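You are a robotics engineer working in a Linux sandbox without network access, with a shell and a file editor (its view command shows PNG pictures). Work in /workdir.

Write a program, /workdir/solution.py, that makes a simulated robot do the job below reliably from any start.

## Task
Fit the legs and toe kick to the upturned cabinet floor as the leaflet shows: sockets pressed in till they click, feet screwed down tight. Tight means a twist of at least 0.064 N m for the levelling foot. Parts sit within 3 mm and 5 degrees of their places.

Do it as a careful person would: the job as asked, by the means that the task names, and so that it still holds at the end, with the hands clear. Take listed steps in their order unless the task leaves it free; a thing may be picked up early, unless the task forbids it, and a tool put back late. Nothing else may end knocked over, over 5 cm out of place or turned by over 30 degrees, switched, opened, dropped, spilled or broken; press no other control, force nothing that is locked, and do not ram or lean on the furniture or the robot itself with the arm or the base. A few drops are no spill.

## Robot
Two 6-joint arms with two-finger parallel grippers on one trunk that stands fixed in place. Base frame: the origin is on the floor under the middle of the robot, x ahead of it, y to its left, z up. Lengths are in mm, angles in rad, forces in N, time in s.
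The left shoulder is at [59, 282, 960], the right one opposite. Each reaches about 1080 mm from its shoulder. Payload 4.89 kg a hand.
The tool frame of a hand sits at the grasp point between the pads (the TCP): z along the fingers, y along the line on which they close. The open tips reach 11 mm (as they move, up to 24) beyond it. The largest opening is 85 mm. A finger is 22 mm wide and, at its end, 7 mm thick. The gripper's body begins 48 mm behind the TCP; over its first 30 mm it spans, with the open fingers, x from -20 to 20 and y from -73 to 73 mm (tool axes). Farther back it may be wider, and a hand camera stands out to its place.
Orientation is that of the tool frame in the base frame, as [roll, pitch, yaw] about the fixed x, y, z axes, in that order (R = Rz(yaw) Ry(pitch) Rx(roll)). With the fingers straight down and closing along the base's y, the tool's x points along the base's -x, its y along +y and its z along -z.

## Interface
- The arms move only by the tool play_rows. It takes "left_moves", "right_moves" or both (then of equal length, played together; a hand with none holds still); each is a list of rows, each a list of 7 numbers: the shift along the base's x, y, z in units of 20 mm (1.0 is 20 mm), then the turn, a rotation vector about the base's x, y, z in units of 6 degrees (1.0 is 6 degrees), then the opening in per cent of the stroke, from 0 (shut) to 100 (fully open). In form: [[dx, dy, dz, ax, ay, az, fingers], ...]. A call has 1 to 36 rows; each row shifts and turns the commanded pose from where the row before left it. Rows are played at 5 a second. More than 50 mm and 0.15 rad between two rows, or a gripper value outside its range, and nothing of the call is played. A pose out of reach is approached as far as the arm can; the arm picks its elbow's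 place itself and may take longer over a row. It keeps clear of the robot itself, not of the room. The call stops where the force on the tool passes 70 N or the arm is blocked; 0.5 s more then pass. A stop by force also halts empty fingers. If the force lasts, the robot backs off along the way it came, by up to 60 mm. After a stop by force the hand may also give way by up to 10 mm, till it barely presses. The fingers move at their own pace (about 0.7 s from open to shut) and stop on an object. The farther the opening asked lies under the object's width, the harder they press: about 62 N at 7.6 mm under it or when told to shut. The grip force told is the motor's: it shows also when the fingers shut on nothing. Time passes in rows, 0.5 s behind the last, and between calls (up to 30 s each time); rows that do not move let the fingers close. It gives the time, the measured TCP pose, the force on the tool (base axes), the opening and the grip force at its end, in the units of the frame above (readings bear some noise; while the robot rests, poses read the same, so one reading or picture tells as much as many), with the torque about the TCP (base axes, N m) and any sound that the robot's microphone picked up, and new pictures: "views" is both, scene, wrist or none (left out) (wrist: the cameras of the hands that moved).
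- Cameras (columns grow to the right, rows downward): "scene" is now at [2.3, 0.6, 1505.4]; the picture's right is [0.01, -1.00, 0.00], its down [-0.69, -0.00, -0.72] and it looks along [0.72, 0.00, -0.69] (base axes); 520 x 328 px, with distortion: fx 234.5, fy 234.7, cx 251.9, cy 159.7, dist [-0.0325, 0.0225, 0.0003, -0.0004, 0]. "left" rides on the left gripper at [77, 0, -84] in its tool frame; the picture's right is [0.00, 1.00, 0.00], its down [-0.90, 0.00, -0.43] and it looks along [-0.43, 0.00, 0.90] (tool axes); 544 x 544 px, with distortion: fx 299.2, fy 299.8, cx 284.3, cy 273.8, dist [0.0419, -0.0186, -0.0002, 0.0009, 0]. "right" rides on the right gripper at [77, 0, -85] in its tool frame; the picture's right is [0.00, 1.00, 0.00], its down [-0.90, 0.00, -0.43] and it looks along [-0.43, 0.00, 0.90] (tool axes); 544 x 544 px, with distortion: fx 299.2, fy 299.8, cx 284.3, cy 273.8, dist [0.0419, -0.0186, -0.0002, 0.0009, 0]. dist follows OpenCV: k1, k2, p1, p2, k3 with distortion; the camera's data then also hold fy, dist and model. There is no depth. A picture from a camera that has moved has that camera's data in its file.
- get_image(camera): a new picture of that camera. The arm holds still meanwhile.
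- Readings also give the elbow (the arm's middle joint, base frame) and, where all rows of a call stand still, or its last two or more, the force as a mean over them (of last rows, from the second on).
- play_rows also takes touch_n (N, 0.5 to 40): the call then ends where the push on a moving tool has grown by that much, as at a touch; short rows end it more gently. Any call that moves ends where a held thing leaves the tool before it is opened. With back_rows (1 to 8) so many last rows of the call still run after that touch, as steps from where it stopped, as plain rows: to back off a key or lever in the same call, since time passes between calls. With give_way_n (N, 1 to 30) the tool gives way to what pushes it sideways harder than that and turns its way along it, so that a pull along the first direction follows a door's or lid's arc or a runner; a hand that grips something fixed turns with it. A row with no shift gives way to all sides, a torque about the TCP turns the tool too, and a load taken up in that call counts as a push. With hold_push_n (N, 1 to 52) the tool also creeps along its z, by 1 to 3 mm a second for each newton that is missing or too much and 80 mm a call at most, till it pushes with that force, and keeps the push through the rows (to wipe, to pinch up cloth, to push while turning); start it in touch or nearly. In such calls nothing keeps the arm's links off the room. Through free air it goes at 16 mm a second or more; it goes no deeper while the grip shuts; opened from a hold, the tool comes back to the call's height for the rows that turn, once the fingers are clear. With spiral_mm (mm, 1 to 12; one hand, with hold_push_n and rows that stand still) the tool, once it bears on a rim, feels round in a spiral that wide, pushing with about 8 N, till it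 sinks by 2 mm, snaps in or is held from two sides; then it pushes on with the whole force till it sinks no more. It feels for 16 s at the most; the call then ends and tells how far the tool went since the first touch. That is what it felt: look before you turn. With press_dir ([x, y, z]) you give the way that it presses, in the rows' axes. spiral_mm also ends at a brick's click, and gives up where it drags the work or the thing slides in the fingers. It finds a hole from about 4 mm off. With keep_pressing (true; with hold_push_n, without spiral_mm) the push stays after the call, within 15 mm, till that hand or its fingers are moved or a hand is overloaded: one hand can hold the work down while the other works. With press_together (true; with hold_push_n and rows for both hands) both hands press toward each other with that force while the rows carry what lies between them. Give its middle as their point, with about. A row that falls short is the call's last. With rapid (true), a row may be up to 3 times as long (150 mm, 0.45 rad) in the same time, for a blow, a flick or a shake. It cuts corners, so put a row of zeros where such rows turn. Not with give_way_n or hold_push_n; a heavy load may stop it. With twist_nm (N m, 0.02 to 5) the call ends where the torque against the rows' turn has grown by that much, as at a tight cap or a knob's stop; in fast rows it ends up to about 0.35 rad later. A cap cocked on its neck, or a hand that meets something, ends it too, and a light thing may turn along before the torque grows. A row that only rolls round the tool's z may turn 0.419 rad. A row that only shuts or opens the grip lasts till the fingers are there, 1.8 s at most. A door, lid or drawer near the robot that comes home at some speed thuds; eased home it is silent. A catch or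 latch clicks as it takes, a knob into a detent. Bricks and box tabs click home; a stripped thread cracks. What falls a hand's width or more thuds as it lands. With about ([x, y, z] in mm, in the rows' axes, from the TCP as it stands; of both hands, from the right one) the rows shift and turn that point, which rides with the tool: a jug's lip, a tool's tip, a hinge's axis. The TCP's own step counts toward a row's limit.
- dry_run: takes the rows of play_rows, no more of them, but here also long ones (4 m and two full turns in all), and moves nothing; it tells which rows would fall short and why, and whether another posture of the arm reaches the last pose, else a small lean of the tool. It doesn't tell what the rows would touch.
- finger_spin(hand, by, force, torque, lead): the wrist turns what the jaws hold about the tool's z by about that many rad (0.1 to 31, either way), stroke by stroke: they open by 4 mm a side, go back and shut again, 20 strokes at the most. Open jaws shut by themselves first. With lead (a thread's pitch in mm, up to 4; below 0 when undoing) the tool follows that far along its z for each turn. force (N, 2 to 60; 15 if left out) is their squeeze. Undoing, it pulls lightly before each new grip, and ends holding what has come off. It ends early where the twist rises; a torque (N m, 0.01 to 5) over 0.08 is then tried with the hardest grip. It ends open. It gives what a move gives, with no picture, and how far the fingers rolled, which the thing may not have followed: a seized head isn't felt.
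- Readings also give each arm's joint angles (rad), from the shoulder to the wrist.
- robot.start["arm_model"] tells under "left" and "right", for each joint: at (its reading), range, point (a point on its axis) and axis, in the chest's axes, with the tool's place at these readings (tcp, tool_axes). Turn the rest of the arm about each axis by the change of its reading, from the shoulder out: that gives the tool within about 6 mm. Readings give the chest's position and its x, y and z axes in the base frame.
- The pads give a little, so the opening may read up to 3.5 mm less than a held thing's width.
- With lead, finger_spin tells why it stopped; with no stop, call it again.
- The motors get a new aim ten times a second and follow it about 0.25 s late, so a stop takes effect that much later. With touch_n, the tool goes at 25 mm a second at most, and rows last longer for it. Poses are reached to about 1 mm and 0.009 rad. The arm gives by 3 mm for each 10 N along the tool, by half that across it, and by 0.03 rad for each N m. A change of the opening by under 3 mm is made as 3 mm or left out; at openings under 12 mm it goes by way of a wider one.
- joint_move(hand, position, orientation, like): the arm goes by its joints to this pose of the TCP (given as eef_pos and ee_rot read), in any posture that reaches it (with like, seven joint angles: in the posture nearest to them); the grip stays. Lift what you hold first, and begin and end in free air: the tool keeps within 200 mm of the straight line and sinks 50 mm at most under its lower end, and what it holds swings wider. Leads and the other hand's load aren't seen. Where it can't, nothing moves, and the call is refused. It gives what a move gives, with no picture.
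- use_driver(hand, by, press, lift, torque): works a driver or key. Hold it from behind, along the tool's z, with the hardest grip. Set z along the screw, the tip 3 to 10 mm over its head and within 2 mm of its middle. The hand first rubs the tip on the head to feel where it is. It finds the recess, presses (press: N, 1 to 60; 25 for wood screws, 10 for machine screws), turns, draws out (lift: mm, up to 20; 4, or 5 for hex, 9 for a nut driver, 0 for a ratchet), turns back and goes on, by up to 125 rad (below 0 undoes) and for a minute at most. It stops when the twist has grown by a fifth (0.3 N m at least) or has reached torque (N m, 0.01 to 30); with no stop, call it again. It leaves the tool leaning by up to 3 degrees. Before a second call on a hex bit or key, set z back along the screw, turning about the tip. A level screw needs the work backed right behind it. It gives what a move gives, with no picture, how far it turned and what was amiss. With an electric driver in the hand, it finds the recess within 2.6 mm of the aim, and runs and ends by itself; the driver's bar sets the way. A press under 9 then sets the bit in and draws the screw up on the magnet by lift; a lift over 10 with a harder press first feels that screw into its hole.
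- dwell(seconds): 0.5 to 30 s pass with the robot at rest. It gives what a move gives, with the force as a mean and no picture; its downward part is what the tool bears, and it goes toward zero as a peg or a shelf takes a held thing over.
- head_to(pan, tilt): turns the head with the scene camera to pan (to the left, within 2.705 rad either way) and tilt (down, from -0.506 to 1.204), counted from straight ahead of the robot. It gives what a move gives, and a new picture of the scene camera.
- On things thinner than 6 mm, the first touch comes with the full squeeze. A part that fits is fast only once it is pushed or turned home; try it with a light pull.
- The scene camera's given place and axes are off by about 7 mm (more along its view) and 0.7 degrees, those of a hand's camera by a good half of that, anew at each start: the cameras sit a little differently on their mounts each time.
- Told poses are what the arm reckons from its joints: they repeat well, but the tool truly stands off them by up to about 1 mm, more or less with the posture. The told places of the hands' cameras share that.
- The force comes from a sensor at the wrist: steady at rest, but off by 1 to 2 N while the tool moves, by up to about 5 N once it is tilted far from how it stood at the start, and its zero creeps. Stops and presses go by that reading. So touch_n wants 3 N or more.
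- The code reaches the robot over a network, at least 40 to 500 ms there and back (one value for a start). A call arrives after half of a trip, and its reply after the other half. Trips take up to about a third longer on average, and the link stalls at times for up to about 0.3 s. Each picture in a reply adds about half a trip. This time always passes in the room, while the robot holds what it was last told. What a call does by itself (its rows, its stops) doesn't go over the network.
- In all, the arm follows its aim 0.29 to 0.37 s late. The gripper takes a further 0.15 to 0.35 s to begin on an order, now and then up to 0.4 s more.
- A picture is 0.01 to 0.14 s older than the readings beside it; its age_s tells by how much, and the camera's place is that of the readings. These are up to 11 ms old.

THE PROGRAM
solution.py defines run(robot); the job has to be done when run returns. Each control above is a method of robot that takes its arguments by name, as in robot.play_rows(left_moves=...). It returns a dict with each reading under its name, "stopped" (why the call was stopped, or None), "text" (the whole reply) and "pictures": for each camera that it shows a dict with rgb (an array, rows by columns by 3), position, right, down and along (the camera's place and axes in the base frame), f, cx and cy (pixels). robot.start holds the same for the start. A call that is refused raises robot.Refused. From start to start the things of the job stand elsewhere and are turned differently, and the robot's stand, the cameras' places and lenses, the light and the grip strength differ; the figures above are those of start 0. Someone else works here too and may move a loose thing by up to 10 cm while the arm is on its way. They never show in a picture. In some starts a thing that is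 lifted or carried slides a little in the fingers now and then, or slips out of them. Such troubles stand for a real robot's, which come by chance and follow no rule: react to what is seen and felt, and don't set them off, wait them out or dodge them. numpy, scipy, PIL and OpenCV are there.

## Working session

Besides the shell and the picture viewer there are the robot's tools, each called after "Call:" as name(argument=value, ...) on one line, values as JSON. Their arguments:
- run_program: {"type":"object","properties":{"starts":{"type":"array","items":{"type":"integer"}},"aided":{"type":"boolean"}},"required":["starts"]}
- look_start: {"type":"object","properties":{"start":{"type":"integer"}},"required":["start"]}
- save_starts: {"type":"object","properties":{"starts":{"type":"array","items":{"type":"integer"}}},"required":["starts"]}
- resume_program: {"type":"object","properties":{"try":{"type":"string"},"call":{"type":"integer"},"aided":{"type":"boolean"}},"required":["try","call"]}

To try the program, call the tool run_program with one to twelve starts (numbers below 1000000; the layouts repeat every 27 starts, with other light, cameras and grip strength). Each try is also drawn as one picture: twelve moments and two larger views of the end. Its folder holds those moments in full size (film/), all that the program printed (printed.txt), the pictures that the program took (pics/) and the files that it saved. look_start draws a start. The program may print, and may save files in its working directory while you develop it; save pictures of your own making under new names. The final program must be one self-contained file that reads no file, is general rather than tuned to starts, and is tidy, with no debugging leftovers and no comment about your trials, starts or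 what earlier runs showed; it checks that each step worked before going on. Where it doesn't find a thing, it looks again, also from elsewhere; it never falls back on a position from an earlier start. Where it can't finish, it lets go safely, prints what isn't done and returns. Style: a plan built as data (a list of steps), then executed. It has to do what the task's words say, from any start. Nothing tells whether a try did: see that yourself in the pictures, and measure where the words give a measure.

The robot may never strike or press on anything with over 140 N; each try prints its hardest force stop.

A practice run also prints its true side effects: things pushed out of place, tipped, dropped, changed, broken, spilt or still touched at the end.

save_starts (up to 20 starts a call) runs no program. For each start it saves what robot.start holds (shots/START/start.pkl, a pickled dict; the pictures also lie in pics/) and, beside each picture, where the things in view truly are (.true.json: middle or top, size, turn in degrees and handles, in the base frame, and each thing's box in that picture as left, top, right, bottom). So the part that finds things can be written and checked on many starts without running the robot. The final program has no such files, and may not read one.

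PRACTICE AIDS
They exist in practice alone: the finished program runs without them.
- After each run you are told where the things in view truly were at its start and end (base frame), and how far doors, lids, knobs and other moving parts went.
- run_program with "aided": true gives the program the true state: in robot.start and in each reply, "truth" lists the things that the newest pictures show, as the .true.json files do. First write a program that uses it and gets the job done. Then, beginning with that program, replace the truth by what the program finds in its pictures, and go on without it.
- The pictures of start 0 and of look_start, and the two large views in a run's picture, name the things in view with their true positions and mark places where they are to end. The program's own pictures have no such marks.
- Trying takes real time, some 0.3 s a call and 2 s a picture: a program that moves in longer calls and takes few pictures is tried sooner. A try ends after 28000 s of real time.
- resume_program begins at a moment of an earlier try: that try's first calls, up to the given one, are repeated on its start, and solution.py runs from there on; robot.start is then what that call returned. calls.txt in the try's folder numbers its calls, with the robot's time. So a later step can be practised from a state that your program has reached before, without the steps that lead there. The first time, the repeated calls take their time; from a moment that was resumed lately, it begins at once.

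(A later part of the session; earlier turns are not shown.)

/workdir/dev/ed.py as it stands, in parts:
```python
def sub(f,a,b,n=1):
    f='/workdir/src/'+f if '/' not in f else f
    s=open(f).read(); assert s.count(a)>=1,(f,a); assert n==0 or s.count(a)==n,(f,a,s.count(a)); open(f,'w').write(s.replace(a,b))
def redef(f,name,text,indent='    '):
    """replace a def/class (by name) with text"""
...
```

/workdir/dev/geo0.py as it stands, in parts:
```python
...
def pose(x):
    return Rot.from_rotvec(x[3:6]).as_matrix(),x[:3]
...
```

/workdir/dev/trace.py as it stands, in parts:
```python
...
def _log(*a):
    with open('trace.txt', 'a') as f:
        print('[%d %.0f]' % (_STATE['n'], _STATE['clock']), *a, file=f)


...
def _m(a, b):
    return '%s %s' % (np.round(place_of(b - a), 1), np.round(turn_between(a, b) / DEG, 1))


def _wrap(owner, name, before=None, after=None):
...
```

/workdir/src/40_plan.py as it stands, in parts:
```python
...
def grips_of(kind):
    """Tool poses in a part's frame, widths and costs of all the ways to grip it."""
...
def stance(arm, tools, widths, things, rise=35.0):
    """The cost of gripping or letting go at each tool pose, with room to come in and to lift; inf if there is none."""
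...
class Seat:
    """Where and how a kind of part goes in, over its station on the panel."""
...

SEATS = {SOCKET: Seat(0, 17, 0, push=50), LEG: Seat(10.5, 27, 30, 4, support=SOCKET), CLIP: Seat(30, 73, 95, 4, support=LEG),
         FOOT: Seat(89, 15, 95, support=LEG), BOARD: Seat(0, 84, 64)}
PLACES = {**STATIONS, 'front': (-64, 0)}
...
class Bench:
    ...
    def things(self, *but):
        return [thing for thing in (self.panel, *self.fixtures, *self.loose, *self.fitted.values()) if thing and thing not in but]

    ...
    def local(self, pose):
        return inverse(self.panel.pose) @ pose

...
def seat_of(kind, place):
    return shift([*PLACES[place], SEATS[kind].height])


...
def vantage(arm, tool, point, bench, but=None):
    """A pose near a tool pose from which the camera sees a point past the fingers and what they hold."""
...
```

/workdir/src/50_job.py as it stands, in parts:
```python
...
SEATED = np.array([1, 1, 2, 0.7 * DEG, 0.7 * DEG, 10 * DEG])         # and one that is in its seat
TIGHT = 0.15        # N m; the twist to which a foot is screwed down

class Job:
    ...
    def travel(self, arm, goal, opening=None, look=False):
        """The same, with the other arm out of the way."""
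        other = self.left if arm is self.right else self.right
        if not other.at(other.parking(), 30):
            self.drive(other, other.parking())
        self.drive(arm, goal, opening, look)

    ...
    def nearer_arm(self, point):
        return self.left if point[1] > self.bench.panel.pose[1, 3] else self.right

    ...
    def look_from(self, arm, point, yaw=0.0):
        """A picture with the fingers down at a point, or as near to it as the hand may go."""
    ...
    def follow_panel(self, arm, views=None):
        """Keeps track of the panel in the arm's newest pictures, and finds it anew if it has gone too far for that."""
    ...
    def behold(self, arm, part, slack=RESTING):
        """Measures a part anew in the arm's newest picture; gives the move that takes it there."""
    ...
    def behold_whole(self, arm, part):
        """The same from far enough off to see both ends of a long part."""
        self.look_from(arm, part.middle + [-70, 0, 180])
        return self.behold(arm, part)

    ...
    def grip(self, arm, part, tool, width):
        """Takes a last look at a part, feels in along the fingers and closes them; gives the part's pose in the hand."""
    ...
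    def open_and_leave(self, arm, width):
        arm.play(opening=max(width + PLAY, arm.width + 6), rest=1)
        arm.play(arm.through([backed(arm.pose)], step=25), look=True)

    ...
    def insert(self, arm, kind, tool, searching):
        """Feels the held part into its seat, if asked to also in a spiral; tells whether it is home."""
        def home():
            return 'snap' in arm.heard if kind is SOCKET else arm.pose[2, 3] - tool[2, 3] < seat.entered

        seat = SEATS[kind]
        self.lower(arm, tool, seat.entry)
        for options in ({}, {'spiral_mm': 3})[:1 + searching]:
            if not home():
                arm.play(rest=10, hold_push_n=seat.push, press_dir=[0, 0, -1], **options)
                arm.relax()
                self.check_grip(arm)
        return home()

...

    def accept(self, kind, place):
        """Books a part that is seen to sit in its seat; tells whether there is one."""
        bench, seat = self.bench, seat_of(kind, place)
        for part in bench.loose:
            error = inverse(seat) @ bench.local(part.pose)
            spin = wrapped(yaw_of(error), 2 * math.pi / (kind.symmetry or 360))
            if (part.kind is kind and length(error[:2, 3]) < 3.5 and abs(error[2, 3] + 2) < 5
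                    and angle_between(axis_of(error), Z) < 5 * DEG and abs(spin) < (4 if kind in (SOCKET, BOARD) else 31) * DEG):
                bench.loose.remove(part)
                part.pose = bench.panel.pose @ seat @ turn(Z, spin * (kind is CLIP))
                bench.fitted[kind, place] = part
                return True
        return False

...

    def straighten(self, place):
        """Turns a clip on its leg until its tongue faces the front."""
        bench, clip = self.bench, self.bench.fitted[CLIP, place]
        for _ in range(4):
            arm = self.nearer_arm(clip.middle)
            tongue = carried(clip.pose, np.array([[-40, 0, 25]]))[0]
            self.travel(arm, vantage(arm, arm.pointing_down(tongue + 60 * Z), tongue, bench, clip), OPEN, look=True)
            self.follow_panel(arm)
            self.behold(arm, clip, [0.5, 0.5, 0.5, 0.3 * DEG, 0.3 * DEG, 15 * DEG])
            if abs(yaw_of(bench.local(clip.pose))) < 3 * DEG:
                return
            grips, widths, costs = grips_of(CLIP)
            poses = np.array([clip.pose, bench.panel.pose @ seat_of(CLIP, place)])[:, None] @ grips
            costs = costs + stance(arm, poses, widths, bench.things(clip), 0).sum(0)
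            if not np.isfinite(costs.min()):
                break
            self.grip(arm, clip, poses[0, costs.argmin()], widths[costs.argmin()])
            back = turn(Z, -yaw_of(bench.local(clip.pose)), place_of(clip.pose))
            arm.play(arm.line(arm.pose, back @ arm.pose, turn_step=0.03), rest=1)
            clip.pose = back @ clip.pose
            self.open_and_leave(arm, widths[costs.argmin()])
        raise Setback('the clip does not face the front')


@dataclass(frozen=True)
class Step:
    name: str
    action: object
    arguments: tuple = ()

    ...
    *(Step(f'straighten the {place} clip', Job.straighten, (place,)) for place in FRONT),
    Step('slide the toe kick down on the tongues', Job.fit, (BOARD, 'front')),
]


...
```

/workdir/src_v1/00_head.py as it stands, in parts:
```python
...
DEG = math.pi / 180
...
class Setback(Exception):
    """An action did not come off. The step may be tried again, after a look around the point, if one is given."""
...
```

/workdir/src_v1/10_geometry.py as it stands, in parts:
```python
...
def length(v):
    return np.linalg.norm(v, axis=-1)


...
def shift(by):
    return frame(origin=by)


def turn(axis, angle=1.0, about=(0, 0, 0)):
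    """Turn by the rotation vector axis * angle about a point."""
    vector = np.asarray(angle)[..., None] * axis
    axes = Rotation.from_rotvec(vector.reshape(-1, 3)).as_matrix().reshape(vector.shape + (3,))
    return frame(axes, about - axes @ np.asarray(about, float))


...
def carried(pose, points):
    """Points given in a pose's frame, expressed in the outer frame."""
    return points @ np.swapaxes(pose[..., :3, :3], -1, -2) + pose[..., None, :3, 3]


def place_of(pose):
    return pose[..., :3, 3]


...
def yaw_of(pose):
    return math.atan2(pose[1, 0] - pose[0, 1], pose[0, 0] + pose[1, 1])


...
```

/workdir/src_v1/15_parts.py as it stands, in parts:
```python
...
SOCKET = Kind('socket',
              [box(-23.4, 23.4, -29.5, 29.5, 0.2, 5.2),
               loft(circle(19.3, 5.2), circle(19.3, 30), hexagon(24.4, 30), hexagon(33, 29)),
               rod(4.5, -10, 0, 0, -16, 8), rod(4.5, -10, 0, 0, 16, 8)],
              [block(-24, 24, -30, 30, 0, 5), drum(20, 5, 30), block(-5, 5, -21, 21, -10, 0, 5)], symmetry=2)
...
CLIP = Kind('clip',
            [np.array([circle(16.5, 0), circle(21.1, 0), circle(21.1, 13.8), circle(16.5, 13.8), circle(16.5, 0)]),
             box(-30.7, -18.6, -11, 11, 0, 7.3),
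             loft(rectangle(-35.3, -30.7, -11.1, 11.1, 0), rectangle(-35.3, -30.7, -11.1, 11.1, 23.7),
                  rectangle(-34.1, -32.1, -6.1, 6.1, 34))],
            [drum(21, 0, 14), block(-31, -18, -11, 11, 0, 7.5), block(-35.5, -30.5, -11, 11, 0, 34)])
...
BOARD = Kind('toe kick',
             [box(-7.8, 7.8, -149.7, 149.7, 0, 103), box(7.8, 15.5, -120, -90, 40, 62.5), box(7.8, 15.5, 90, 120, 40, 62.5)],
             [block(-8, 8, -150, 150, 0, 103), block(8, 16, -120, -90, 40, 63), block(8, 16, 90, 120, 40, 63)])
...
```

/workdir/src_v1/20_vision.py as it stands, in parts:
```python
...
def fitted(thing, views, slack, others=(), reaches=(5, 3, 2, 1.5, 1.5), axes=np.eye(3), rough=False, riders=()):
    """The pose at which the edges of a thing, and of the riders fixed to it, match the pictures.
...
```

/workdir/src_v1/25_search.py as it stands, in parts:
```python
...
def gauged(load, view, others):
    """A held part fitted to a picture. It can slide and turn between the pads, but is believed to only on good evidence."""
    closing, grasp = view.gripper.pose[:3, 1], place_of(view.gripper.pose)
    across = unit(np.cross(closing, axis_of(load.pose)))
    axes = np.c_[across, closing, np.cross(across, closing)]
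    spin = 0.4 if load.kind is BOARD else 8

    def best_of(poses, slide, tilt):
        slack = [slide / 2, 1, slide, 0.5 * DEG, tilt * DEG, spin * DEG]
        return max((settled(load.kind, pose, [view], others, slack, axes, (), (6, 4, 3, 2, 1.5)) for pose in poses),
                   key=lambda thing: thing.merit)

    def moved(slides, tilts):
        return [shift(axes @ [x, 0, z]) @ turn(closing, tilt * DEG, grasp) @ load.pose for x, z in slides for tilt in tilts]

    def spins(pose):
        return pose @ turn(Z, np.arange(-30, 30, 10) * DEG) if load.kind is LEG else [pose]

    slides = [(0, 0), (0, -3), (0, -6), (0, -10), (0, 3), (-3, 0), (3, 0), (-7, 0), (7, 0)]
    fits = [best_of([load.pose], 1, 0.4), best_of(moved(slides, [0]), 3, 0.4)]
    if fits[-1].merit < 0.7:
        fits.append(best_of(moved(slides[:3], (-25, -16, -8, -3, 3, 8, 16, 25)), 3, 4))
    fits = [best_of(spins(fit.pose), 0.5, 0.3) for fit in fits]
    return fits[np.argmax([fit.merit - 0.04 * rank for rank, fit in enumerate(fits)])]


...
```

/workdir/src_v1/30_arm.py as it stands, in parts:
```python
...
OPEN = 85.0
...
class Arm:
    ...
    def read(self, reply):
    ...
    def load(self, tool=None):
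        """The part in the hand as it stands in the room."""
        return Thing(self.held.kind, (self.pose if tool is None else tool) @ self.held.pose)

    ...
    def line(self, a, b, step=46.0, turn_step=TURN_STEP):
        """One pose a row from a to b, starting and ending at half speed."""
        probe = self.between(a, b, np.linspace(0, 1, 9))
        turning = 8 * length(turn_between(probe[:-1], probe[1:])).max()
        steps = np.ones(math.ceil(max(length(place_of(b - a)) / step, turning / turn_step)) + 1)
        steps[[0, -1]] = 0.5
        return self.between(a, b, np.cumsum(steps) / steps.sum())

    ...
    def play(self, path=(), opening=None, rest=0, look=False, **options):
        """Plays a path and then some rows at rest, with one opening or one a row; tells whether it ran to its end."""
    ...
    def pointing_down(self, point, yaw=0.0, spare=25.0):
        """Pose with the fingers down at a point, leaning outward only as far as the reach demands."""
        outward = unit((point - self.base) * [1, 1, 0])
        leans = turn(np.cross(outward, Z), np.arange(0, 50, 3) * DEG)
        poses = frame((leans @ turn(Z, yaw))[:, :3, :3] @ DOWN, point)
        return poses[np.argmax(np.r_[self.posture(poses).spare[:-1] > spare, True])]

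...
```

```bash
cd /workdir; cat > /tmp/e.py <<'EOF'
exec(open('/workdir/dev/ed.py').read())
sub('25_search.py',"""    slides = [(0, 0), (0, -3), (0, -6), (0, -10), (0, 3), (-3, 0), (3, 0), (-7, 0), (7, 0)]
""","""    slides = [(0, z) for z in (0, -3, -6, -10, 3)] + [(x, 0) for x in (-3, 3, -7, 7) if load.kind is not BOARD]
""")
sub('40_plan.py',"SEATS = {SOCKET: Seat(0, 17, 0, push=50)","SEATS = {SOCKET: Seat(0, 17, 0, push=43)")
sub('40_plan.py',"BOARD: Seat(0, 84, 64)}","BOARD: Seat(0.5, 84, 64)}")
sub('50_job.py',"""        for options in ({}, {'spiral_mm': 3})[:1 + searching]:
            if not home():
                arm.play(rest=10, hold_push_n=seat.push, press_dir=[0, 0, -1], **options)
""","""        for harder, options in [(1.0, {}), (1.2, {}), (1.2, {'spiral_mm': 3})][:2 + searching]:
            if not home():
                arm.play(rest=10, hold_push_n=harder * seat.push, press_dir=[0, 0, -1], **options)
""")
sub('50_job.py',"""    def accept(self, kind, place):""","""    def nudge(self, arm, part, move):
        \"\"\"Grips a fitted part, moves it a little within its play and lets go.\"\"\"
        grips, widths, costs = grips_of(part.kind)
        tools = np.array([part.pose, move @ part.pose])[:, None] @ grips
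        costs = costs + stance(arm, tools, widths, self.bench.things(part), 0).sum(0)
        if not np.isfinite(costs.min()):
            raise Setback(f'there is no room to set the {part.kind.name} right')
        self.grip(arm, part, tools[0, costs.argmin()], widths[costs.argmin()])
        arm.play(arm.line(arm.pose, move @ arm.pose, step=1, turn_step=0.03), rest=1)
        part.pose = move @ part.pose
        self.open_and_leave(arm, widths[costs.argmin()])

    def accept(self, kind, place):""")
redef('50_job.py','straighten','''
    def straighten(self, place):
        """Turns a clip on its leg until its tongue faces the front."""
        bench, clip = self.bench, self.bench.fitted[CLIP, place]
        arm = self.nearer_arm(clip.middle)
        for allowed in (2.5, 2.5, 3, 4):
            tongue = carried(clip.pose, np.array([[-40, 0, 25]]))[0]
            self.travel(arm, vantage(arm, arm.pointing_down(tongue + 60 * Z), tongue, bench, clip), OPEN, look=True)
            self.follow_panel(arm)
            self.behold(arm, clip, [0.5, 0.5, 0.5, 0.3 * DEG, 0.3 * DEG, 15 * DEG])
            error = yaw_of(bench.local(clip.pose))
            if abs(error) < allowed * DEG:
                return
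            self.nudge(arm, clip, turn(Z, -error, place_of(clip.pose)))
        raise Setback('the clip does not face the front')

    def centre(self, place):
        """Slides the toe kick on its tongues until its ends are flush with the panel's sides."""
        bench, board = self.bench, self.bench.fitted[BOARD, place]
        for allowed in (1.0, 1.0, 1.5, 2.0):
            self.look_from(self.left, board.middle + WHOLE_VIEW)
            self.follow_panel(self.left)
            self.behold(self.left, board, [3, 5, 0.5, 0.5 * DEG, 0.5 * DEG, 3 * DEG])
            error = place_of(bench.local(board.pose) - seat_of(BOARD, place)) * [0.5, 1, 0]
            if length(error) < allowed:
                return
            self.nudge(self.left, board, shift(-bench.panel.pose[:3, :3] @ error))
        raise Setback('the toe kick is not flush with the panel')
''')
sub('50_job.py',"part.middle + [-70, 0, 180]","part.middle + WHOLE_VIEW",2)
sub('50_job.py',"TIGHT = 0.15 ","WHOLE_VIEW = np.array([-70, 0, 180])        # where the hand stands, from a long part's middle, to see both its ends\nTIGHT = 0.15 ")
sub('50_job.py',"""Job.fit, (BOARD, 'front')),
""","""Job.fit, (BOARD, 'front')),
    Step('centre the toe kick', Job.centre, ('front',)),
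""")
EOF
python /tmp/e.py; cat >> dev/trace.py <<'EOF'
_wrap(Job, 'nudge', lambda s, arm, part, move: _log('  nudge', _m(part.pose, move @ part.pose)))
EOF
./mk.sh; python dev/replay.py 013_start11 40 | tail -22 | cut -c1-200
```

```text
1757 solution.py
      foot (714.9 -368.0 750.0 y-2.0 t0.2) 0.81 
      leg (794.1 -390.7 750.8 y-12.4 t0.2) 0.78 
      foot (637.5 -439.8 749.9 y-1.7 t0.3) 0.79 
      leg (912.1 -262.3 751.2 y32.8 t0.3) 0.78 
      leg (607.0 -300.3 751.2 y23.5 t0.4) 0.78 unexpl []
[22 79] == press in the rear right socket
[22 79]   pick right socket (694.4 125.9 759.2 y156.2 t26.6) lean 7 w 36.0 cost 1.8 
[24 119]   behold socket [-0.8  2.3 -0. ] [-0.1 -0.3 -0.3] merit 0.73 local (-82.5 199.6 -8.8 y156.0 t26.2)
[29 130]   lifted w 36.0
[30 135]   gauge [ 0.   1.7 -0.1] [ 0.1 -0.  -0.6] merit 0.64
[30 135]   track [-1.3  3.3 -0.1] [0. 0. 0.] merit 0.75 n 63
[31 138]   lined up lean 20 part (95.0 -105.0 0.0 y180.0 t0.0)
[32 140]   lower short 6.6 F [ 0.6  1.6 -1.7] stopped in row 7 (ri 
[33 143]     play 0 {'hold_push_n': 43.0, 'press_dir': [0, 0, -1]} z 800.5 F [-8.4 -3.2 50.8] Tz -0.31 w 36.0  snap
[36 147]   insert True [ 0.4  0.  -0.8] [-0.  -0.1 -0.5]
[38 151]   track [ 0.1 -0.4 -0.2] [-0.   0.  -0.1] merit 0.81 n 77
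[38 151]   behold socket [ 0.  -0.1 -0.5] [-0.  -0.  -0.2] merit 0.73 local (95.0 -105.1 -0.5 y179.8 t0.0)
[38 151]   accepted
[38 151] == press in the rear left socket
[38 151]   pick left socket (792.6 134.7 759.3 y72.1 t2.9) lean 7 w 36.0 cost 1.5 
[40 161]   behold socket [ 0.  -0.3 -0. ] [-0.9 -0.2  0.5] merit 0.66 local (17.5 203.1 -8.4 y72.7 t2.9)
```

Call:
run_program(starts=[27,29,32,33,39,43,45,46,47,49,50,52])

```text
start 27: the program ran to its end; ended at 1039 s after 323 calls; force stops 0; side effects: none; picture: runs/014_start27/film.png
truly, at the start (base frame, mm): toe kick board middle [825.0, 381.0, 801.0], turned 180.0 degrees; cabinet leg middle [851.0, -424.0, 793.0], turned 47.0 degrees; cabinet leg middle [880.0, -340.0, 793.0], turned -90.0 degrees; cabinet leg middle [787.0, -392.0, 793.0], turned -100.0 degrees; cabinet leg middle [993.0, -330.0, 793.0], turned 96.0 degrees; toe kick clip middle [905.0, 221.0, 766.0], turned -52.0 degrees; toe kick clip middle [923.0, 300.0, 766.0], turned -90.0 degrees; leg socket middle [710.0, 205.0, 770.0], turned -90.0 degrees; levelling foot middle [658.0, -243.0, 768.0], turned 33.0 degrees; leg socket middle [710.0, 300.0, 770.0], turned -90.0 degrees; levelling foot middle [668.0, -401.0, 768.0], turned -179.0 degrees; leg socket middle [800.0, 205.0, 770.0], turned -90.0 degrees; levelling foot middle [807.0, -273.0, 768.0], turned -12.0 degrees; leg socket middle [789.0, 317.0, 770.0], turned -157.0 degrees; levelling foot middle [988.0, -419.0, 768.0], turned 2.0 degrees
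truly, at the end (base frame, mm): toe kick board middle [765.0, -20.0, 820.0], turned -91.0 degrees; cabinet leg middle [920.0, -125.0, 821.0], turned 27.0 degrees; cabinet leg middle [805.0, 85.0, 821.0], turned -93.0 degrees; cabinet leg middle [920.0, 85.0, 821.0], turned -94.0 degrees; cabinet leg middle [805.0, -125.0, 821.0], turned 87.0 degrees; toe kick clip middle [797.0, -125.0, 815.0], turned -91.0 degrees; toe kick clip middle [798.0, 86.0, 815.0], turned -91.0 degrees; leg socket middle [920.0, -125.0, 778.0], turned -90.0 degrees; levelling foot middle [920.0, 85.0, 866.0], turned 25.0 degrees; levelling foot middle [920.0, -125.0, 866.0], turned -159.0 degrees; leg socket middle [920.0, 84.0, 778.0], turned -90.0 degrees; levelling foot middle [805.0, 85.0, 866.0], turned -9.0 degrees; levelling foot middle [805.0, -125.0, 866.0], turned 1.0 degrees; cabinet face frame middle [432.0, 892.0, 834.0], turned -177.0 degrees; cabinet hinge middle [732.0, 792.0, 835.0], turned 179.0 degrees; cabinet hinge carton middle [770.0, 830.0, 832.0], turned 180.0 degrees

start 29: the program ran to its end; ended at 1101 s after 340 calls; force stops 0; side effects: none; picture: runs/014_start29/film.png
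truly, at the start (base frame, mm): toe kick board middle [775.0, 381.0, 801.0], turned 180.0 degrees; cabinet leg middle [845.0, -207.0, 792.0], turned 5.0 degrees; cabinet leg middle [830.0, -340.0, 793.0], turned -90.0 degrees; cabinet leg middle [997.0, -297.0, 756.0], turned -100.0 degrees; cabinet leg middle [905.0, -381.0, 793.0], turned 52.0 degrees; toe kick clip middle [846.0, 215.0, 766.0], turned -111.0 degrees; toe kick clip middle [877.0, 282.0, 766.0], turned 80.0 degrees; leg socket middle [660.0, 205.0, 770.0], turned -90.0 degrees; levelling foot middle [640.0, -214.0, 768.0], turned -166.0 degrees; leg socket middle [616.0, 296.0, 770.0], turned 3.0 degrees; levelling foot middle [605.0, -385.0, 768.0], turned 111.0 degrees; leg socket middle [974.0, 292.0, 760.0], turned 120.0 degrees; levelling foot middle [777.0, -221.0, 768.0], turned -59.0 degrees; leg socket middle [728.0, 316.0, 770.0], turned -4.0 degrees; levelling foot middle [766.0, -369.0, 768.0], turned 5.0 degrees; cabinet floor panel middle [775.0, -20.0, 759.0], turned -90.0 degrees
truly, at the end (base frame, mm): toe kick board middle [714.0, -20.0, 820.0], turned -90.0 degrees; cabinet leg middle [869.0, -125.0, 821.0], turned 26.0 degrees; cabinet leg middle [870.0, 85.0, 821.0], turned -93.0 degrees; cabinet leg middle [754.0, -125.0, 821.0], turned -154.0 degrees; cabinet leg middle [755.0, 85.0, 821.0], turned 87.0 degrees; toe kick clip middle [747.0, -125.0, 815.0], turned -91.0 degrees; toe kick clip middle [748.0, 86.0, 815.0], turned -91.0 degrees; leg socket middle [869.0, -125.0, 778.0], turned -90.0 degrees; levelling foot middle [870.0, 85.0, 866.0], turned -173.0 degrees; leg socket middle [870.0, 85.0, 778.0], turned -90.0 degrees; levelling foot middle [754.0, -125.0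, 866.0], turned 109.0 degrees; levelling foot middle [755.0, 85.0, 866.0], turned -58.0 degrees; levelling foot middle [869.0, -125.0, 866.0], turned 5.0 degrees; cabinet face frame middle [382.0, 892.0, 834.0], turned -177.0 degrees; cabinet hinge middle [682.0, 792.0, 835.0], turned 179.0 degrees; cabinet hinge carton middle [720.0, 830.0, 832.0], turned 180.0 degrees

start 32: the program ran to its end; ended at 1144 s after 356 calls; force stops 1, the hardest at 70 N; side effects: none; picture: runs/014_start32/film.png
truly, at the start (base frame, mm): toe kick board middle [825.0, 331.0, 801.0], turned 180.0 degrees; cabinet leg middle [1090.0, -432.0, 756.0], turned -94.0 degrees; cabinet leg middle [886.0, -429.0, 793.0], turned -36.0 degrees; cabinet leg middle [944.0, -263.0, 792.0], turned -10.0 degrees; cabinet leg middle [740.0, -390.0, 793.0], turned 179.0 degrees; toe kick clip middle [957.0, 148.0, 766.0], turned -136.0 degrees; toe kick clip middle [943.0, 278.0, 766.0], turned -95.0 degrees; leg socket middle [710.0, 155.0, 770.0], turned -90.0 degrees; levelling foot middle [670.0, -303.0, 768.0], turned 93.0 degrees; leg socket middle [727.0, 246.0, 770.0], turned -171.0 degrees; levelling foot middle [684.0, -459.0, 768.0], turned -143.0 degrees; leg socket middle [800.0, 155.0, 770.0], turned -90.0 degrees; levelling foot middle [820.0, -463.0, 768.0], turned 92.0 degrees; leg socket middle [815.0, 240.0, 770.0], turned 44.0 degrees; levelling foot middle [818.0, -302.0, 768.0], turned -152.0 degrees
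truly, at the end (base frame, mm): toe kick board middle [767.0, -71.0, 820.0], turned -90.0 degrees; cabinet leg middle [806.0, -177.0, 821.0], turned -33.0 degrees; cabinet leg middle [921.0, -176.0, 821.0], turned -34.0 degrees; cabinet leg middle [807.0, 33.0, 821.0], turned -33.0 degrees; cabinet leg middle [922.0, 33.0, 821.0], turned -154.0 degrees; toe kick clip middle [799.0, -176.0, 815.0], turned -90.0 degrees; toe kick clip middle [800.0, 33.0, 815.0], turned -90.0 degrees; leg socket middle [921.0, -176.0, 778.0], turned -90.0 degrees; levelling foot middle [921.0, 34.0, 866.0], turned 88.0 degrees; levelling foot middle [921.0, -176.0, 866.0], turned -146.0 degrees; leg socket middle [922.0, 33.0, 778.0], turned -90.0 degrees; levelling foot middle [806.0, -176.0, 866.0], turned 83.0 degrees; levelling foot middle [807.0, 33.0, 866.0], turned -144.0 degrees; cabinet face frame middle [432.0, 842.0, 834.0], turned -177.0 degrees; cabinet hinge middle [732.0, 742.0, 835.0], turned 179.0 degrees; cabinet hinge carton middle [770.0, 780.0, 832.0], turned 180.0 degrees

start 33: the program ran to its end; ended at 1249 s after 358 calls; force stops 0; side effects: none; picture: runs/014_start33/film.png
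truly, at the start (base frame, mm): toe kick board middle [825.0, 331.0, 801.0], turned 180.0 degrees; cabinet leg middle [688.0, -448.0, 793.0], turned 141.0 degrees; cabinet leg middle [880.0, -390.0, 793.0], turned -90.0 degrees; cabinet leg middle [900.0, -439.0, 793.0], turned -9.0 degrees; cabinet leg middle [951.0, -253.0, 792.0], turned -105.0 degrees; toe kick clip middle [973.0, 131.0, 766.0], turned -179.0 degrees; toe kick clip middle [965.0, 216.0, 766.0], turned 95.0 degrees; leg socket middle [710.0, 155.0, 770.0], turned -90.0 degrees; levelling foot middle [678.0, -361.0, 768.0], turned -19.0 degrees; leg socket middle [710.0, 250.0, 770.0], turned -90.0 degrees; levelling foot middle [814.0, -466.0, 768.0], turned 28.0 degrees; leg socket middle [866.0, 155.0, 769.0], turned -21.0 degrees; levelling foot middle [790.0, -300.0, 768.0], turned -90.0 degrees; leg socket middle [800.0, 250.0, 770.0], turned -90.0 degrees; levelling foot middle [1015.0, -397.0, 764.0], turned 113.0 degrees; cabinet floor panel middle [825.0, -70.0, 759.0], turned -90.0 degrees
truly, at the end (base frame, mm): toe kick board middle [764.0, -69.0, 820.0], turned -90.0 degrees; cabinet leg middle [921.0, 35.0, 821.0], turned 147.0 degrees; cabinet leg middle [919.0, -175.0, 821.0], turned -94.0 degrees; cabinet leg middle [806.0, 35.0, 821.0], turned -33.0 degrees; cabinet leg middle [804.0, -174.0, 821.0], turned -94.0 degrees; toe kick clip middle [797.0, -174.0, 815.0], turned -90.0 degrees; toe kick clip middle [798.0, 35.0, 815.0], turned -90.0 degrees; leg socket middle [919.0, -175.0, 778.0], turned -91.0 degrees; levelling foot middle [921.0, 35.0, 867.0], turned 156.0 degrees; levelling foot middle [806.0, 35.0, 866.0], turned 17.0 degrees; leg socket middle [921.0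, 35.0, 778.0], turned -91.0 degrees; levelling foot middle [919.0, -175.0, 866.0], turned -93.0 degrees; levelling foot middle [804.0, -174.0, 866.0], turned 116.0 degrees; cabinet face frame middle [432.0, 842.0, 834.0], turned -177.0 degrees; cabinet hinge middle [732.0, 742.0, 835.0], turned 179.0 degrees; cabinet hinge carton middle [770.0, 780.0, 832.0], turned 180.0 degrees

start 39: the program ran to its end; ended at 1081 s after 369 calls; force stops 0; side effects: none; picture: runs/014_start39/film.png
truly, at the start (base frame, mm): toe kick board middle [825.0, 331.0, 801.0], turned 180.0 degrees; cabinet leg middle [712.0, -364.0, 793.0], turned 31.0 degrees; cabinet leg middle [843.0, -413.0, 793.0], turned 13.0 degrees; cabinet leg middle [931.0, -256.0, 792.0], turned 164.0 degrees; cabinet leg middle [971.0, -444.0, 793.0], turned -103.0 degrees; toe kick clip middle [892.0, 148.0, 766.0], turned -33.0 degrees; toe kick clip middle [924.0, 231.0, 766.0], turned 144.0 degrees; leg socket middle [684.0, 144.0, 770.0], turned 164.0 degrees; levelling foot middle [679.0, -472.0, 768.0], turned 8.0 degrees; leg socket middle [667.0, 254.0, 769.0], turned 55.0 degrees; levelling foot middle [756.0, -480.0, 768.0], turned 48.0 degrees; leg socket middle [1011.0, 256.0, 760.0], turned -86.0 degrees; levelling foot middle [817.0, -268.0, 768.0], turned 49.0 degrees; leg socket middle [800.0, 250.0, 770.0], turned -90.0 degrees; levelling foot middle [659.0, -288.0, 768.0], turned 71.0 degrees
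truly, at the end (base frame, mm): toe kick board middle [765.0, -70.0, 820.0], turned -90.0 degrees; cabinet leg middle [920.0, -175.0, 821.0], turned 26.0 degrees; cabinet leg middle [920.0, 34.0, 821.0], turned 26.0 degrees; cabinet leg middle [805.0, -175.0, 821.0], turned 146.0 degrees; cabinet leg middle [805.0, 35.0, 821.0], turned -93.0 degrees; toe kick clip middle [798.0, -175.0, 815.0], turned -90.0 degrees; toe kick clip middle [798.0, 34.0, 815.0], turned -90.0 degrees; leg socket middle [920.0, -175.0, 778.0], turned 90.0 degrees; levelling foot middle [920.0, -175.0, 866.0], turned 9.0 degrees; leg socket middle [805.0, -175.0, 778.0], turned 90.0 degrees; levelling foot middle [805.0, 35.0, 866.0], turned 43.0 degrees; levelling foot middle [805.0, -175.0, 866.0], turned 48.0 degrees; leg socket middle [920.0, 34.0, 778.0], turned -90.0 degrees; levelling foot middle [920.0, 34.0, 866.0], turned 62.0 degrees; cabinet face frame middle [432.0, 842.0, 834.0], turned -177.0 degrees; cabinet hinge middle [732.0, 742.0, 835.0], turned 179.0 degrees

start 43: the program ran to its end; ended at 1156 s after 345 calls; force stops 0; side effects: none; picture: runs/014_start43/film.png
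truly, at the start (base frame, mm): toe kick board middle [825.0, 381.0, 801.0], turned 180.0 degrees; cabinet leg middle [798.0, -241.0, 793.0], turned -103.0 degrees; cabinet leg middle [880.0, -340.0, 793.0], turned -90.0 degrees; cabinet leg middle [682.0, -336.0, 793.0], turned 108.0 degrees; cabinet leg middle [848.0, -424.0, 793.0], turned 134.0 degrees; toe kick clip middle [798.0, 433.0, 763.0], turned -87.0 degrees; toe kick clip middle [980.0, 293.0, 766.0], turned 91.0 degrees; leg socket middle [680.0, 177.0, 769.0], turned -72.0 degrees; levelling foot middle [728.0, -424.0, 768.0], turned -164.0 degrees; leg socket middle [710.0, 300.0, 770.0], turned -90.0 degrees; levelling foot middle [656.0, -415.0, 768.0], turned -179.0 degrees; leg socket middle [894.0, 180.0, 769.0], turned 148.0 degrees; levelling foot middle [995.0, -350.0, 768.0], turned -107.0 degrees; leg socket middle [823.0, 275.0, 770.0], turned -9.0 degrees; levelling foot middle [961.0, -431.0, 768.0], turned -168.0 degrees; cabinet floor panel middle [825.0, -20.0, 759.0], turned -90.0 degrees
truly, at the end (base frame, mm): toe kick board middle [766.0, -21.0, 820.0], turned -90.0 degrees; cabinet leg middle [921.0, -125.0, 821.0], turned -93.0 degrees; cabinet leg middle [806.0, -125.0, 821.0], turned -93.0 degrees; cabinet leg middle [921.0, 85.0, 821.0], turned 147.0 degrees; cabinet leg middle [806.0, 85.0, 821.0], turned 148.0 degrees; toe kick clip middle [799.0, -126.0, 815.0], turned -90.0 degrees; toe kick clip middle [799.0, 84.0, 815.0], turned -90.0 degrees; leg socket middle [921.0, -125.0, 778.0], turned 90.0 degrees; levelling foot middle [921.0, 85.0, 866.0], turned -136.0 degrees; levelling foot middle [921.0, -125.0, 866.0], turned -157.0 degrees; leg socket middle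 [921.0, 85.0, 778.0], turned 90.0 degrees; levelling foot middle [806.0, -125.0, 866.0], turned -98.0 degrees; levelling foot middle [806.0, 85.0, 866.0], turned -165.0 degrees; cabinet face frame middle [432.0, 892.0, 834.0], turned -177.0 degrees; cabinet hinge middle [732.0, 792.0, 835.0], turned 179.0 degrees; cabinet hinge carton middle [770.0, 830.0, 832.0], turned 180.0 degrees

start 45: the program ran to its end; ended at 1008 s after 319 calls; force stops 0; side effects: none; picture: runs/014_start45/film.png
truly, at the start (base frame, mm): toe kick board middle [825.0, 431.0, 801.0], turned 180.0 degrees; cabinet leg middle [698.0, -368.0, 793.0], turned -78.0 degrees; cabinet leg middle [880.0, -290.0, 793.0], turned -90.0 degrees; cabinet leg middle [836.0, -357.0, 793.0], turned 163.0 degrees; cabinet leg middle [945.0, -354.0, 793.0], turned -134.0 degrees; toe kick clip middle [897.0, 252.0, 766.0], turned -26.0 degrees; toe kick clip middle [1014.0, 365.0, 763.0], turned -69.0 degrees; leg socket middle [660.0, 237.0, 769.0], turned 106.0 degrees; levelling foot middle [672.0, -178.0, 768.0], turned 67.0 degrees; leg socket middle [710.0, 350.0, 770.0], turned -90.0 degrees; levelling foot middle [757.0, -282.0, 768.0], turned -86.0 degrees; leg socket middle [753.0, 264.0, 770.0], turned 156.0 degrees; levelling foot middle [798.0, -160.0, 768.0], turned -172.0 degrees; leg socket middle [786.0, 351.0, 770.0], turned 4.0 degrees; levelling foot middle [763.0, -390.0, 768.0], turned 116.0 degrees; cabinet floor panel middle [825.0, 30.0, 759.0], turned -90.0 degrees
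truly, at the end (base frame, mm): toe kick board middle [764.0, 30.0, 820.0], turned -90.0 degrees; cabinet leg middle [920.0, 135.0, 821.0], turned -34.0 degrees; cabinet leg middle [805.0, 135.0, 821.0], turned -33.0 degrees; cabinet leg middle [920.0, -75.0, 821.0], turned 146.0 degrees; cabinet leg middle [805.0, -75.0, 821.0], turned -153.0 degrees; toe kick clip middle [798.0, -75.0, 815.0], turned -90.0 degrees; toe kick clip middle [798.0, 135.0, 815.0], turned -90.0 degrees; leg socket middle [920.0, -75.0, 778.0], turned 90.0 degrees; levelling foot middle [920.0, 135.0, 866.0], turned 69.0 degrees; levelling foot middle [920.0, -75.0, 866.0], turned -84.0 degrees; leg socket middle [920.0, 135.0, 778.0], turned 90.0 degrees; levelling foot middle [805.0, -75.0, 866.0], turned -178.0 degrees; levelling foot middle [805.0, 135.0, 866.0], turned 145.0 degrees; cabinet face frame middle [433.0, 942.0, 834.0], turned -177.0 degrees; cabinet hinge middle [732.0, 842.0, 835.0], turned 179.0 degrees

start 46: the program ran to its end; ended at 953 s after 324 calls; force stops 0; side effects: none; picture: runs/014_start46/film.png
truly, at the start (base frame, mm): toe kick board middle [775.0, 381.0, 801.0], turned 180.0 degrees; cabinet leg middle [645.0, -314.0, 793.0], turned 118.0 degrees; cabinet leg middle [830.0, -340.0, 793.0], turned -90.0 degrees; cabinet leg middle [796.0, -217.0, 792.0], turned -141.0 degrees; cabinet leg middle [890.0, -202.0, 792.0], turned -94.0 degrees; toe kick clip middle [897.0, 176.0, 766.0], turned 117.0 degrees; toe kick clip middle [873.0, 300.0, 766.0], turned -90.0 degrees; leg socket middle [605.0, 220.0, 765.0], turned 179.0 degrees; levelling foot middle [734.0, -436.0, 768.0], turned -72.0 degrees; leg socket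 middle [944.0, 287.0, 769.0], turned -103.0 degrees; levelling foot middle [747.0, -336.0, 768.0], turned -143.0 degrees; leg socket middle [750.0, 205.0, 770.0], turned -90.0 degrees; levelling foot middle [646.0, -402.0, 768.0], turned 85.0 degrees; leg socket middle [750.0, 300.0, 770.0], turned -90.0 degrees; levelling foot middle [929.0, -430.0, 768.0], turned -12.0 degrees; cabinet floor panel middle [775.0, -20.0, 759.0], turned -90.0 degrees
truly, at the end (base frame, mm): toe kick board middle [713.0, -20.0, 820.0], turned -90.0 degrees; cabinet leg middle [869.0, 84.0, 821.0], turned 147.0 degrees; cabinet leg middle [754.0, 85.0, 821.0], turned -93.0 degrees; cabinet leg middle [868.0, -125.0, 821.0], turned -153.0 degrees; cabinet leg middle [753.0, -125.0, 821.0], turned -93.0 degrees; toe kick clip middle [747.0, 85.0, 815.0], turned -92.0 degrees; toe kick clip middle [746.0, -125.0, 815.0], turned -92.0 degrees; leg socket middle [868.0, -125.0, 778.0], turned 90.0 degrees; levelling foot middle [868.0, -125.0, 866.0], turned -73.0 degrees; levelling foot middle [754.0, 85.0, 866.0], turned -142.0 degrees; leg socket middle [869.0, 84.0, 778.0], turned -90.0 degrees; levelling foot middle [869.0, 85.0, 866.0], turned 113.0 degrees; levelling foot middle [753.0, -125.0, 866.0], turned -18.0 degrees; cabinet face frame middle [382.0, 892.0, 834.0], turned -177.0 degrees; cabinet hinge middle [682.0, 792.0, 835.0], turned 179.0 degrees; cabinet hinge carton middle [720.0, 830.0, 832.0], turned 180.0 degrees

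start 47: the program ran to its end; ended at 959 s after 303 calls; force stops 0; side effects: none; picture: runs/014_start47/film.png
truly, at the start (base frame, mm): toe kick board middle [775.0, 331.0, 801.0], turned 180.0 degrees; cabinet leg middle [752.0, -360.0, 793.0], turned 68.0 degrees; cabinet leg middle [830.0, -390.0, 793.0], turned -90.0 degrees; cabinet leg middle [873.0, -452.0, 793.0], turned -2.0 degrees; cabinet leg middle [875.0, -262.0, 792.0], turned 60.0 degrees; toe kick clip middle [589.0, 152.0, 763.0], turned -9.0 degrees; toe kick clip middle [919.0, 271.0, 766.0], turned -100.0 degrees; leg socket middle [735.0, 140.0, 770.0], turned 154.0 degrees; levelling foot middle [655.0, -300.0, 768.0], turned -90.0 degrees; leg socket middle [605.0, 253.0, 769.0], turned 123.0 degrees; levelling foot middle [661.0, -450.0, 768.0], turned 92.0 degrees; leg socket middle [925.0, 133.0, 769.0], turned -88.0 degrees; levelling foot middle [758.0, -296.0, 768.0], turned 179.0 degrees; leg socket middle [790.0, 238.0, 770.0], turned -40.0 degrees; levelling foot middle [747.0, -425.0, 768.0], turned -162.0 degrees; cabinet floor panel middle [775.0, -70.0, 759.0], turned -90.0 degrees
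truly, at the end (base frame, mm): toe kick board middle [716.0, -69.0, 820.0], turned -90.0 degrees; cabinet leg middle [756.0, 36.0, 821.0], turned 86.0 degrees; cabinet leg middle [871.0, 35.0, 821.0], turned -34.0 degrees; cabinet leg middle [869.0, -174.0, 821.0], turned 26.0 degrees; cabinet leg middle [754.0, -173.0, 821.0], turned 26.0 degrees; toe kick clip middle [748.0, -173.0, 815.0], turned -90.0 degrees; toe kick clip middle [749.0, 37.0, 815.0], turned -91.0 degrees; leg socket middle [869.0, -174.0, 778.0], turned 89.0 degrees; levelling foot middle [871.0, 35.0, 866.0], turned -68.0 degrees; leg socket middle [754.0, -173.0, 778.0], turned 89.0 degrees; levelling foot middle [869.0, -174.0, 866.0], turned 87.0 degrees; leg socket middle [871.0, 35.0, 778.0], turned -91.0 degrees; levelling foot middle [754.0, -173.0, 866.0], turned 165.0 degrees; levelling foot middle [756.0, 36.0, 866.0], turned -162.0 degrees; cabinet face frame middle [382.0, 842.0, 834.0], turned -177.0 degrees; cabinet hinge middle [682.0, 742.0, 835.0], turned 179.0 degrees

start 49: the program ran to its end; ended at 1118 s after 345 calls; force stops 0; side effects: none; picture: runs/014_start49/film.png
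truly, at the start (base frame, mm): toe kick board middle [775.0, 381.0, 801.0], turned -180.0 degrees; cabinet leg middle [608.0, -170.0, 792.0], turned 179.0 degrees; cabinet leg middle [797.0, -369.0, 793.0], turned -77.0 degrees; cabinet leg middle [643.0, -417.0, 793.0], turned -85.0 degrees; cabinet leg middle [824.0, -431.0, 793.0], turned -52.0 degrees; toe kick clip middle [825.0, 210.0, 766.0], turned 33.0 degrees; toe kick clip middle [896.0, 279.0, 766.0], turned 179.0 degrees; leg socket middle [589.0, 196.0, 764.0], turned -124.0 degrees; levelling foot middle [606.0, -278.0, 768.0], turned -42.0 degrees; leg socket middle [660.0, 300.0, 770.0], turned -90.0 degrees; levelling foot middle [703.0, -433.0, 768.0], turned -7.0 degrees; leg socket middle [750.0, 205.0, 770.0], turned -90.0 degrees; levelling foot middle [701.0, -222.0, 768.0], turned -36.0 degrees; leg socket middle [750.0, 300.0, 770.0], turned -90.0 degrees; levelling foot middle [724.0, -314.0, 768.0], turned 89.0 degrees; cabinet floor panel middle [775.0, -20.0, 759.0], turned -90.0 degrees
truly, at the end (base frame, mm): toe kick board middle [718.0, -20.0, 820.0], turned -90.0 degrees; cabinet leg middle [873.0, 84.0, 821.0], turned -151.0 degrees; cabinet leg middle [758.0, -126.0, 821.0], turned -90.0 degrees; cabinet leg middle [873.0, -125.0, 821.0], turned -92.0 degrees; cabinet leg middle [758.0, 84.0, 821.0], turned -30.0 degrees; toe kick clip middle [751.0, 85.0, 815.0], turned -91.0 degrees; toe kick clip middle [750.0, -126.0, 815.0], turned -90.0 degrees; levelling foot middle [873.0, 84.0, 866.0], turned -37.0 degrees; leg socket middle [873.0, 84.0, 778.0], turned -90.0 degrees; levelling foot middle [873.0, -125.0, 866.0], turned -9.0 degrees; leg socket middle [873.0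, -125.0, 778.0], turned -90.0 degrees; levelling foot middle [758.0, -126.0, 866.0], turned -34.0 degrees; levelling foot middle [758.0, 84.0, 866.0], turned 83.0 degrees; cabinet face frame middle [382.0, 893.0, 834.0], turned -177.0 degrees; cabinet hinge middle [682.0, 792.0, 835.0], turned 179.0 degrees; cabinet hinge carton middle [720.0, 830.0, 832.0], turned -180.0 degrees

start 50: the program ran to its end; ended at 974 s after 325 calls; force stops 0; side effects: none; picture: runs/014_start50/film.png
truly, at the start (base frame, mm): toe kick board middle [775.0, 381.0, 801.0], turned 180.0 degrees; cabinet leg middle [1010.0, -417.0, 756.0], turned -93.0 degrees; cabinet leg middle [793.0, -290.0, 793.0], turned 173.0 degrees; cabinet leg middle [793.0, -392.0, 793.0], turned -37.0 degrees; cabinet leg middle [627.0, -404.0, 793.0], turned 45.0 degrees; toe kick clip middle [962.0, 296.0, 763.0], turned -158.0 degrees; toe kick clip middle [865.0, 314.0, 766.0], turned 18.0 degrees; leg socket middle [638.0, 187.0, 770.0], turned -33.0 degrees; levelling foot middle [655.0, -250.0, 768.0], turned -90.0 degrees; leg socket middle [672.0, 294.0, 770.0], turned -21.0 degrees; levelling foot middle [655.0, -340.0, 768.0], turned -90.0 degrees; leg socket middle [750.0, 205.0, 770.0], turned -90.0 degrees; levelling foot middle [711.0, -413.0, 768.0], turned 50.0 degrees; leg socket middle [768.0, 327.0, 770.0], turned -2.0 degrees; levelling foot middle [893.0, -421.0, 768.0], turned 92.0 degrees; cabinet floor panel middle [775.0, -20.0, 759.0], turned -90.0 degrees
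truly, at the end (base frame, mm): toe kick board middle [713.0, -20.0, 820.0], turned -90.0 degrees; cabinet leg middle [754.0, -125.0, 821.0], turned -92.0 degrees; cabinet leg middle [868.0, 86.0, 821.0], turned -152.0 degrees; cabinet leg middle [869.0, -123.0, 821.0], turned -32.0 degrees; cabinet leg middle [753.0, 85.0, 821.0], turned 28.0 degrees; toe kick clip middle [745.0, 86.0, 815.0], turned -90.0 degrees; toe kick clip middle [747.0, -125.0, 815.0], turned -90.0 degrees; leg socket middle [869.0, -123.0, 778.0], turned -90.0 degrees; levelling foot middle [868.0, 86.0, 866.0], turned -76.0 degrees; levelling foot middle [869.0, -123.0, 866.0], turned -92.0 degrees; leg socket middle [868.0, 86.0, 778.0], turned -90.0 degrees; levelling foot middle [753.0, 85.0, 866.0], turned 47.0 degrees; levelling foot middle [754.0, -125.0, 866.0], turned 90.0 degrees; cabinet face frame middle [382.0, 892.0, 834.0], turned -177.0 degrees; cabinet hinge middle [682.0, 792.0, 835.0], turned 179.0 degrees; cabinet hinge carton middle [720.0, 830.0, 832.0], turned 180.0 degrees

start 52: the program ran to its end; ended at 1202 s after 344 calls; force stops 0; side effects: none; picture: runs/014_start52/film.png
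truly, at the start (base frame, mm): toe kick board middle [825.0, 381.0, 801.0], turned 180.0 degrees; cabinet leg middle [801.0, -427.0, 793.0], turned 136.0 degrees; cabinet leg middle [880.0, -340.0, 793.0], turned -90.0 degrees; cabinet leg middle [873.0, -395.0, 793.0], turned -127.0 degrees; cabinet leg middle [999.0, -419.0, 793.0], turned 119.0 degrees; toe kick clip middle [924.0, 190.0, 766.0], turned 156.0 degrees; toe kick clip middle [998.0, 283.0, 766.0], turned 9.0 degrees; leg socket middle [710.0, 205.0, 770.0], turned -90.0 degrees; levelling foot middle [789.0, -338.0, 768.0], turned 87.0 degrees; leg socket middle [699.0, 321.0, 770.0], turned 173.0 degrees; levelling foot middle [697.0, -331.0, 768.0], turned 64.0 degrees; leg socket middle [840.0, 195.0, 769.0], turned 81.0 degrees; levelling foot middle [731.0, -417.0, 768.0], turned 101.0 degrees; leg socket middle [800.0, 300.0, 770.0], turned -90.0 degrees; levelling foot middle [799.0, -251.0, 768.0], turned -26.0 degrees; cabinet floor panel middle [825.0, -20.0, 759.0], turned -90.0 degrees
truly, at the end (base frame, mm): toe kick board middle [764.0, -20.0, 820.0], turned -90.0 degrees; cabinet leg middle [920.0, 85.0, 821.0], turned 147.0 degrees; cabinet leg middle [805.0, 85.0, 821.0], turned -92.0 degrees; cabinet leg middle [920.0, -125.0, 821.0], turned -153.0 degrees; cabinet leg middle [805.0, -125.0, 821.0], turned 147.0 degrees; toe kick clip middle [797.0, 85.0, 815.0], turned -90.0 degrees; toe kick clip middle [798.0, -125.0, 815.0], turned -90.0 degrees; leg socket middle [920.0, -125.0, 778.0], turned -90.0 degrees; levelling foot middle [805.0, 85.0, 866.0], turned 79.0 degrees; levelling foot middle [920.0, 85.0, 866.0], turned 62.0 degrees; leg socket middle [920.0, 85.0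, 778.0], turned 90.0 degrees; levelling foot middle [920.0, -125.0, 866.0], turned 101.0 degrees; levelling foot middle [805.0, -125.0, 866.0], turned -26.0 degrees; cabinet face frame middle [432.0, 892.0, 834.0], turned -177.0 degrees; cabinet hinge middle [732.0, 792.0, 835.0], turned 179.0 degrees; cabinet hinge carton middle [770.0, 830.0, 832.0], turned 180.0 degrees
```

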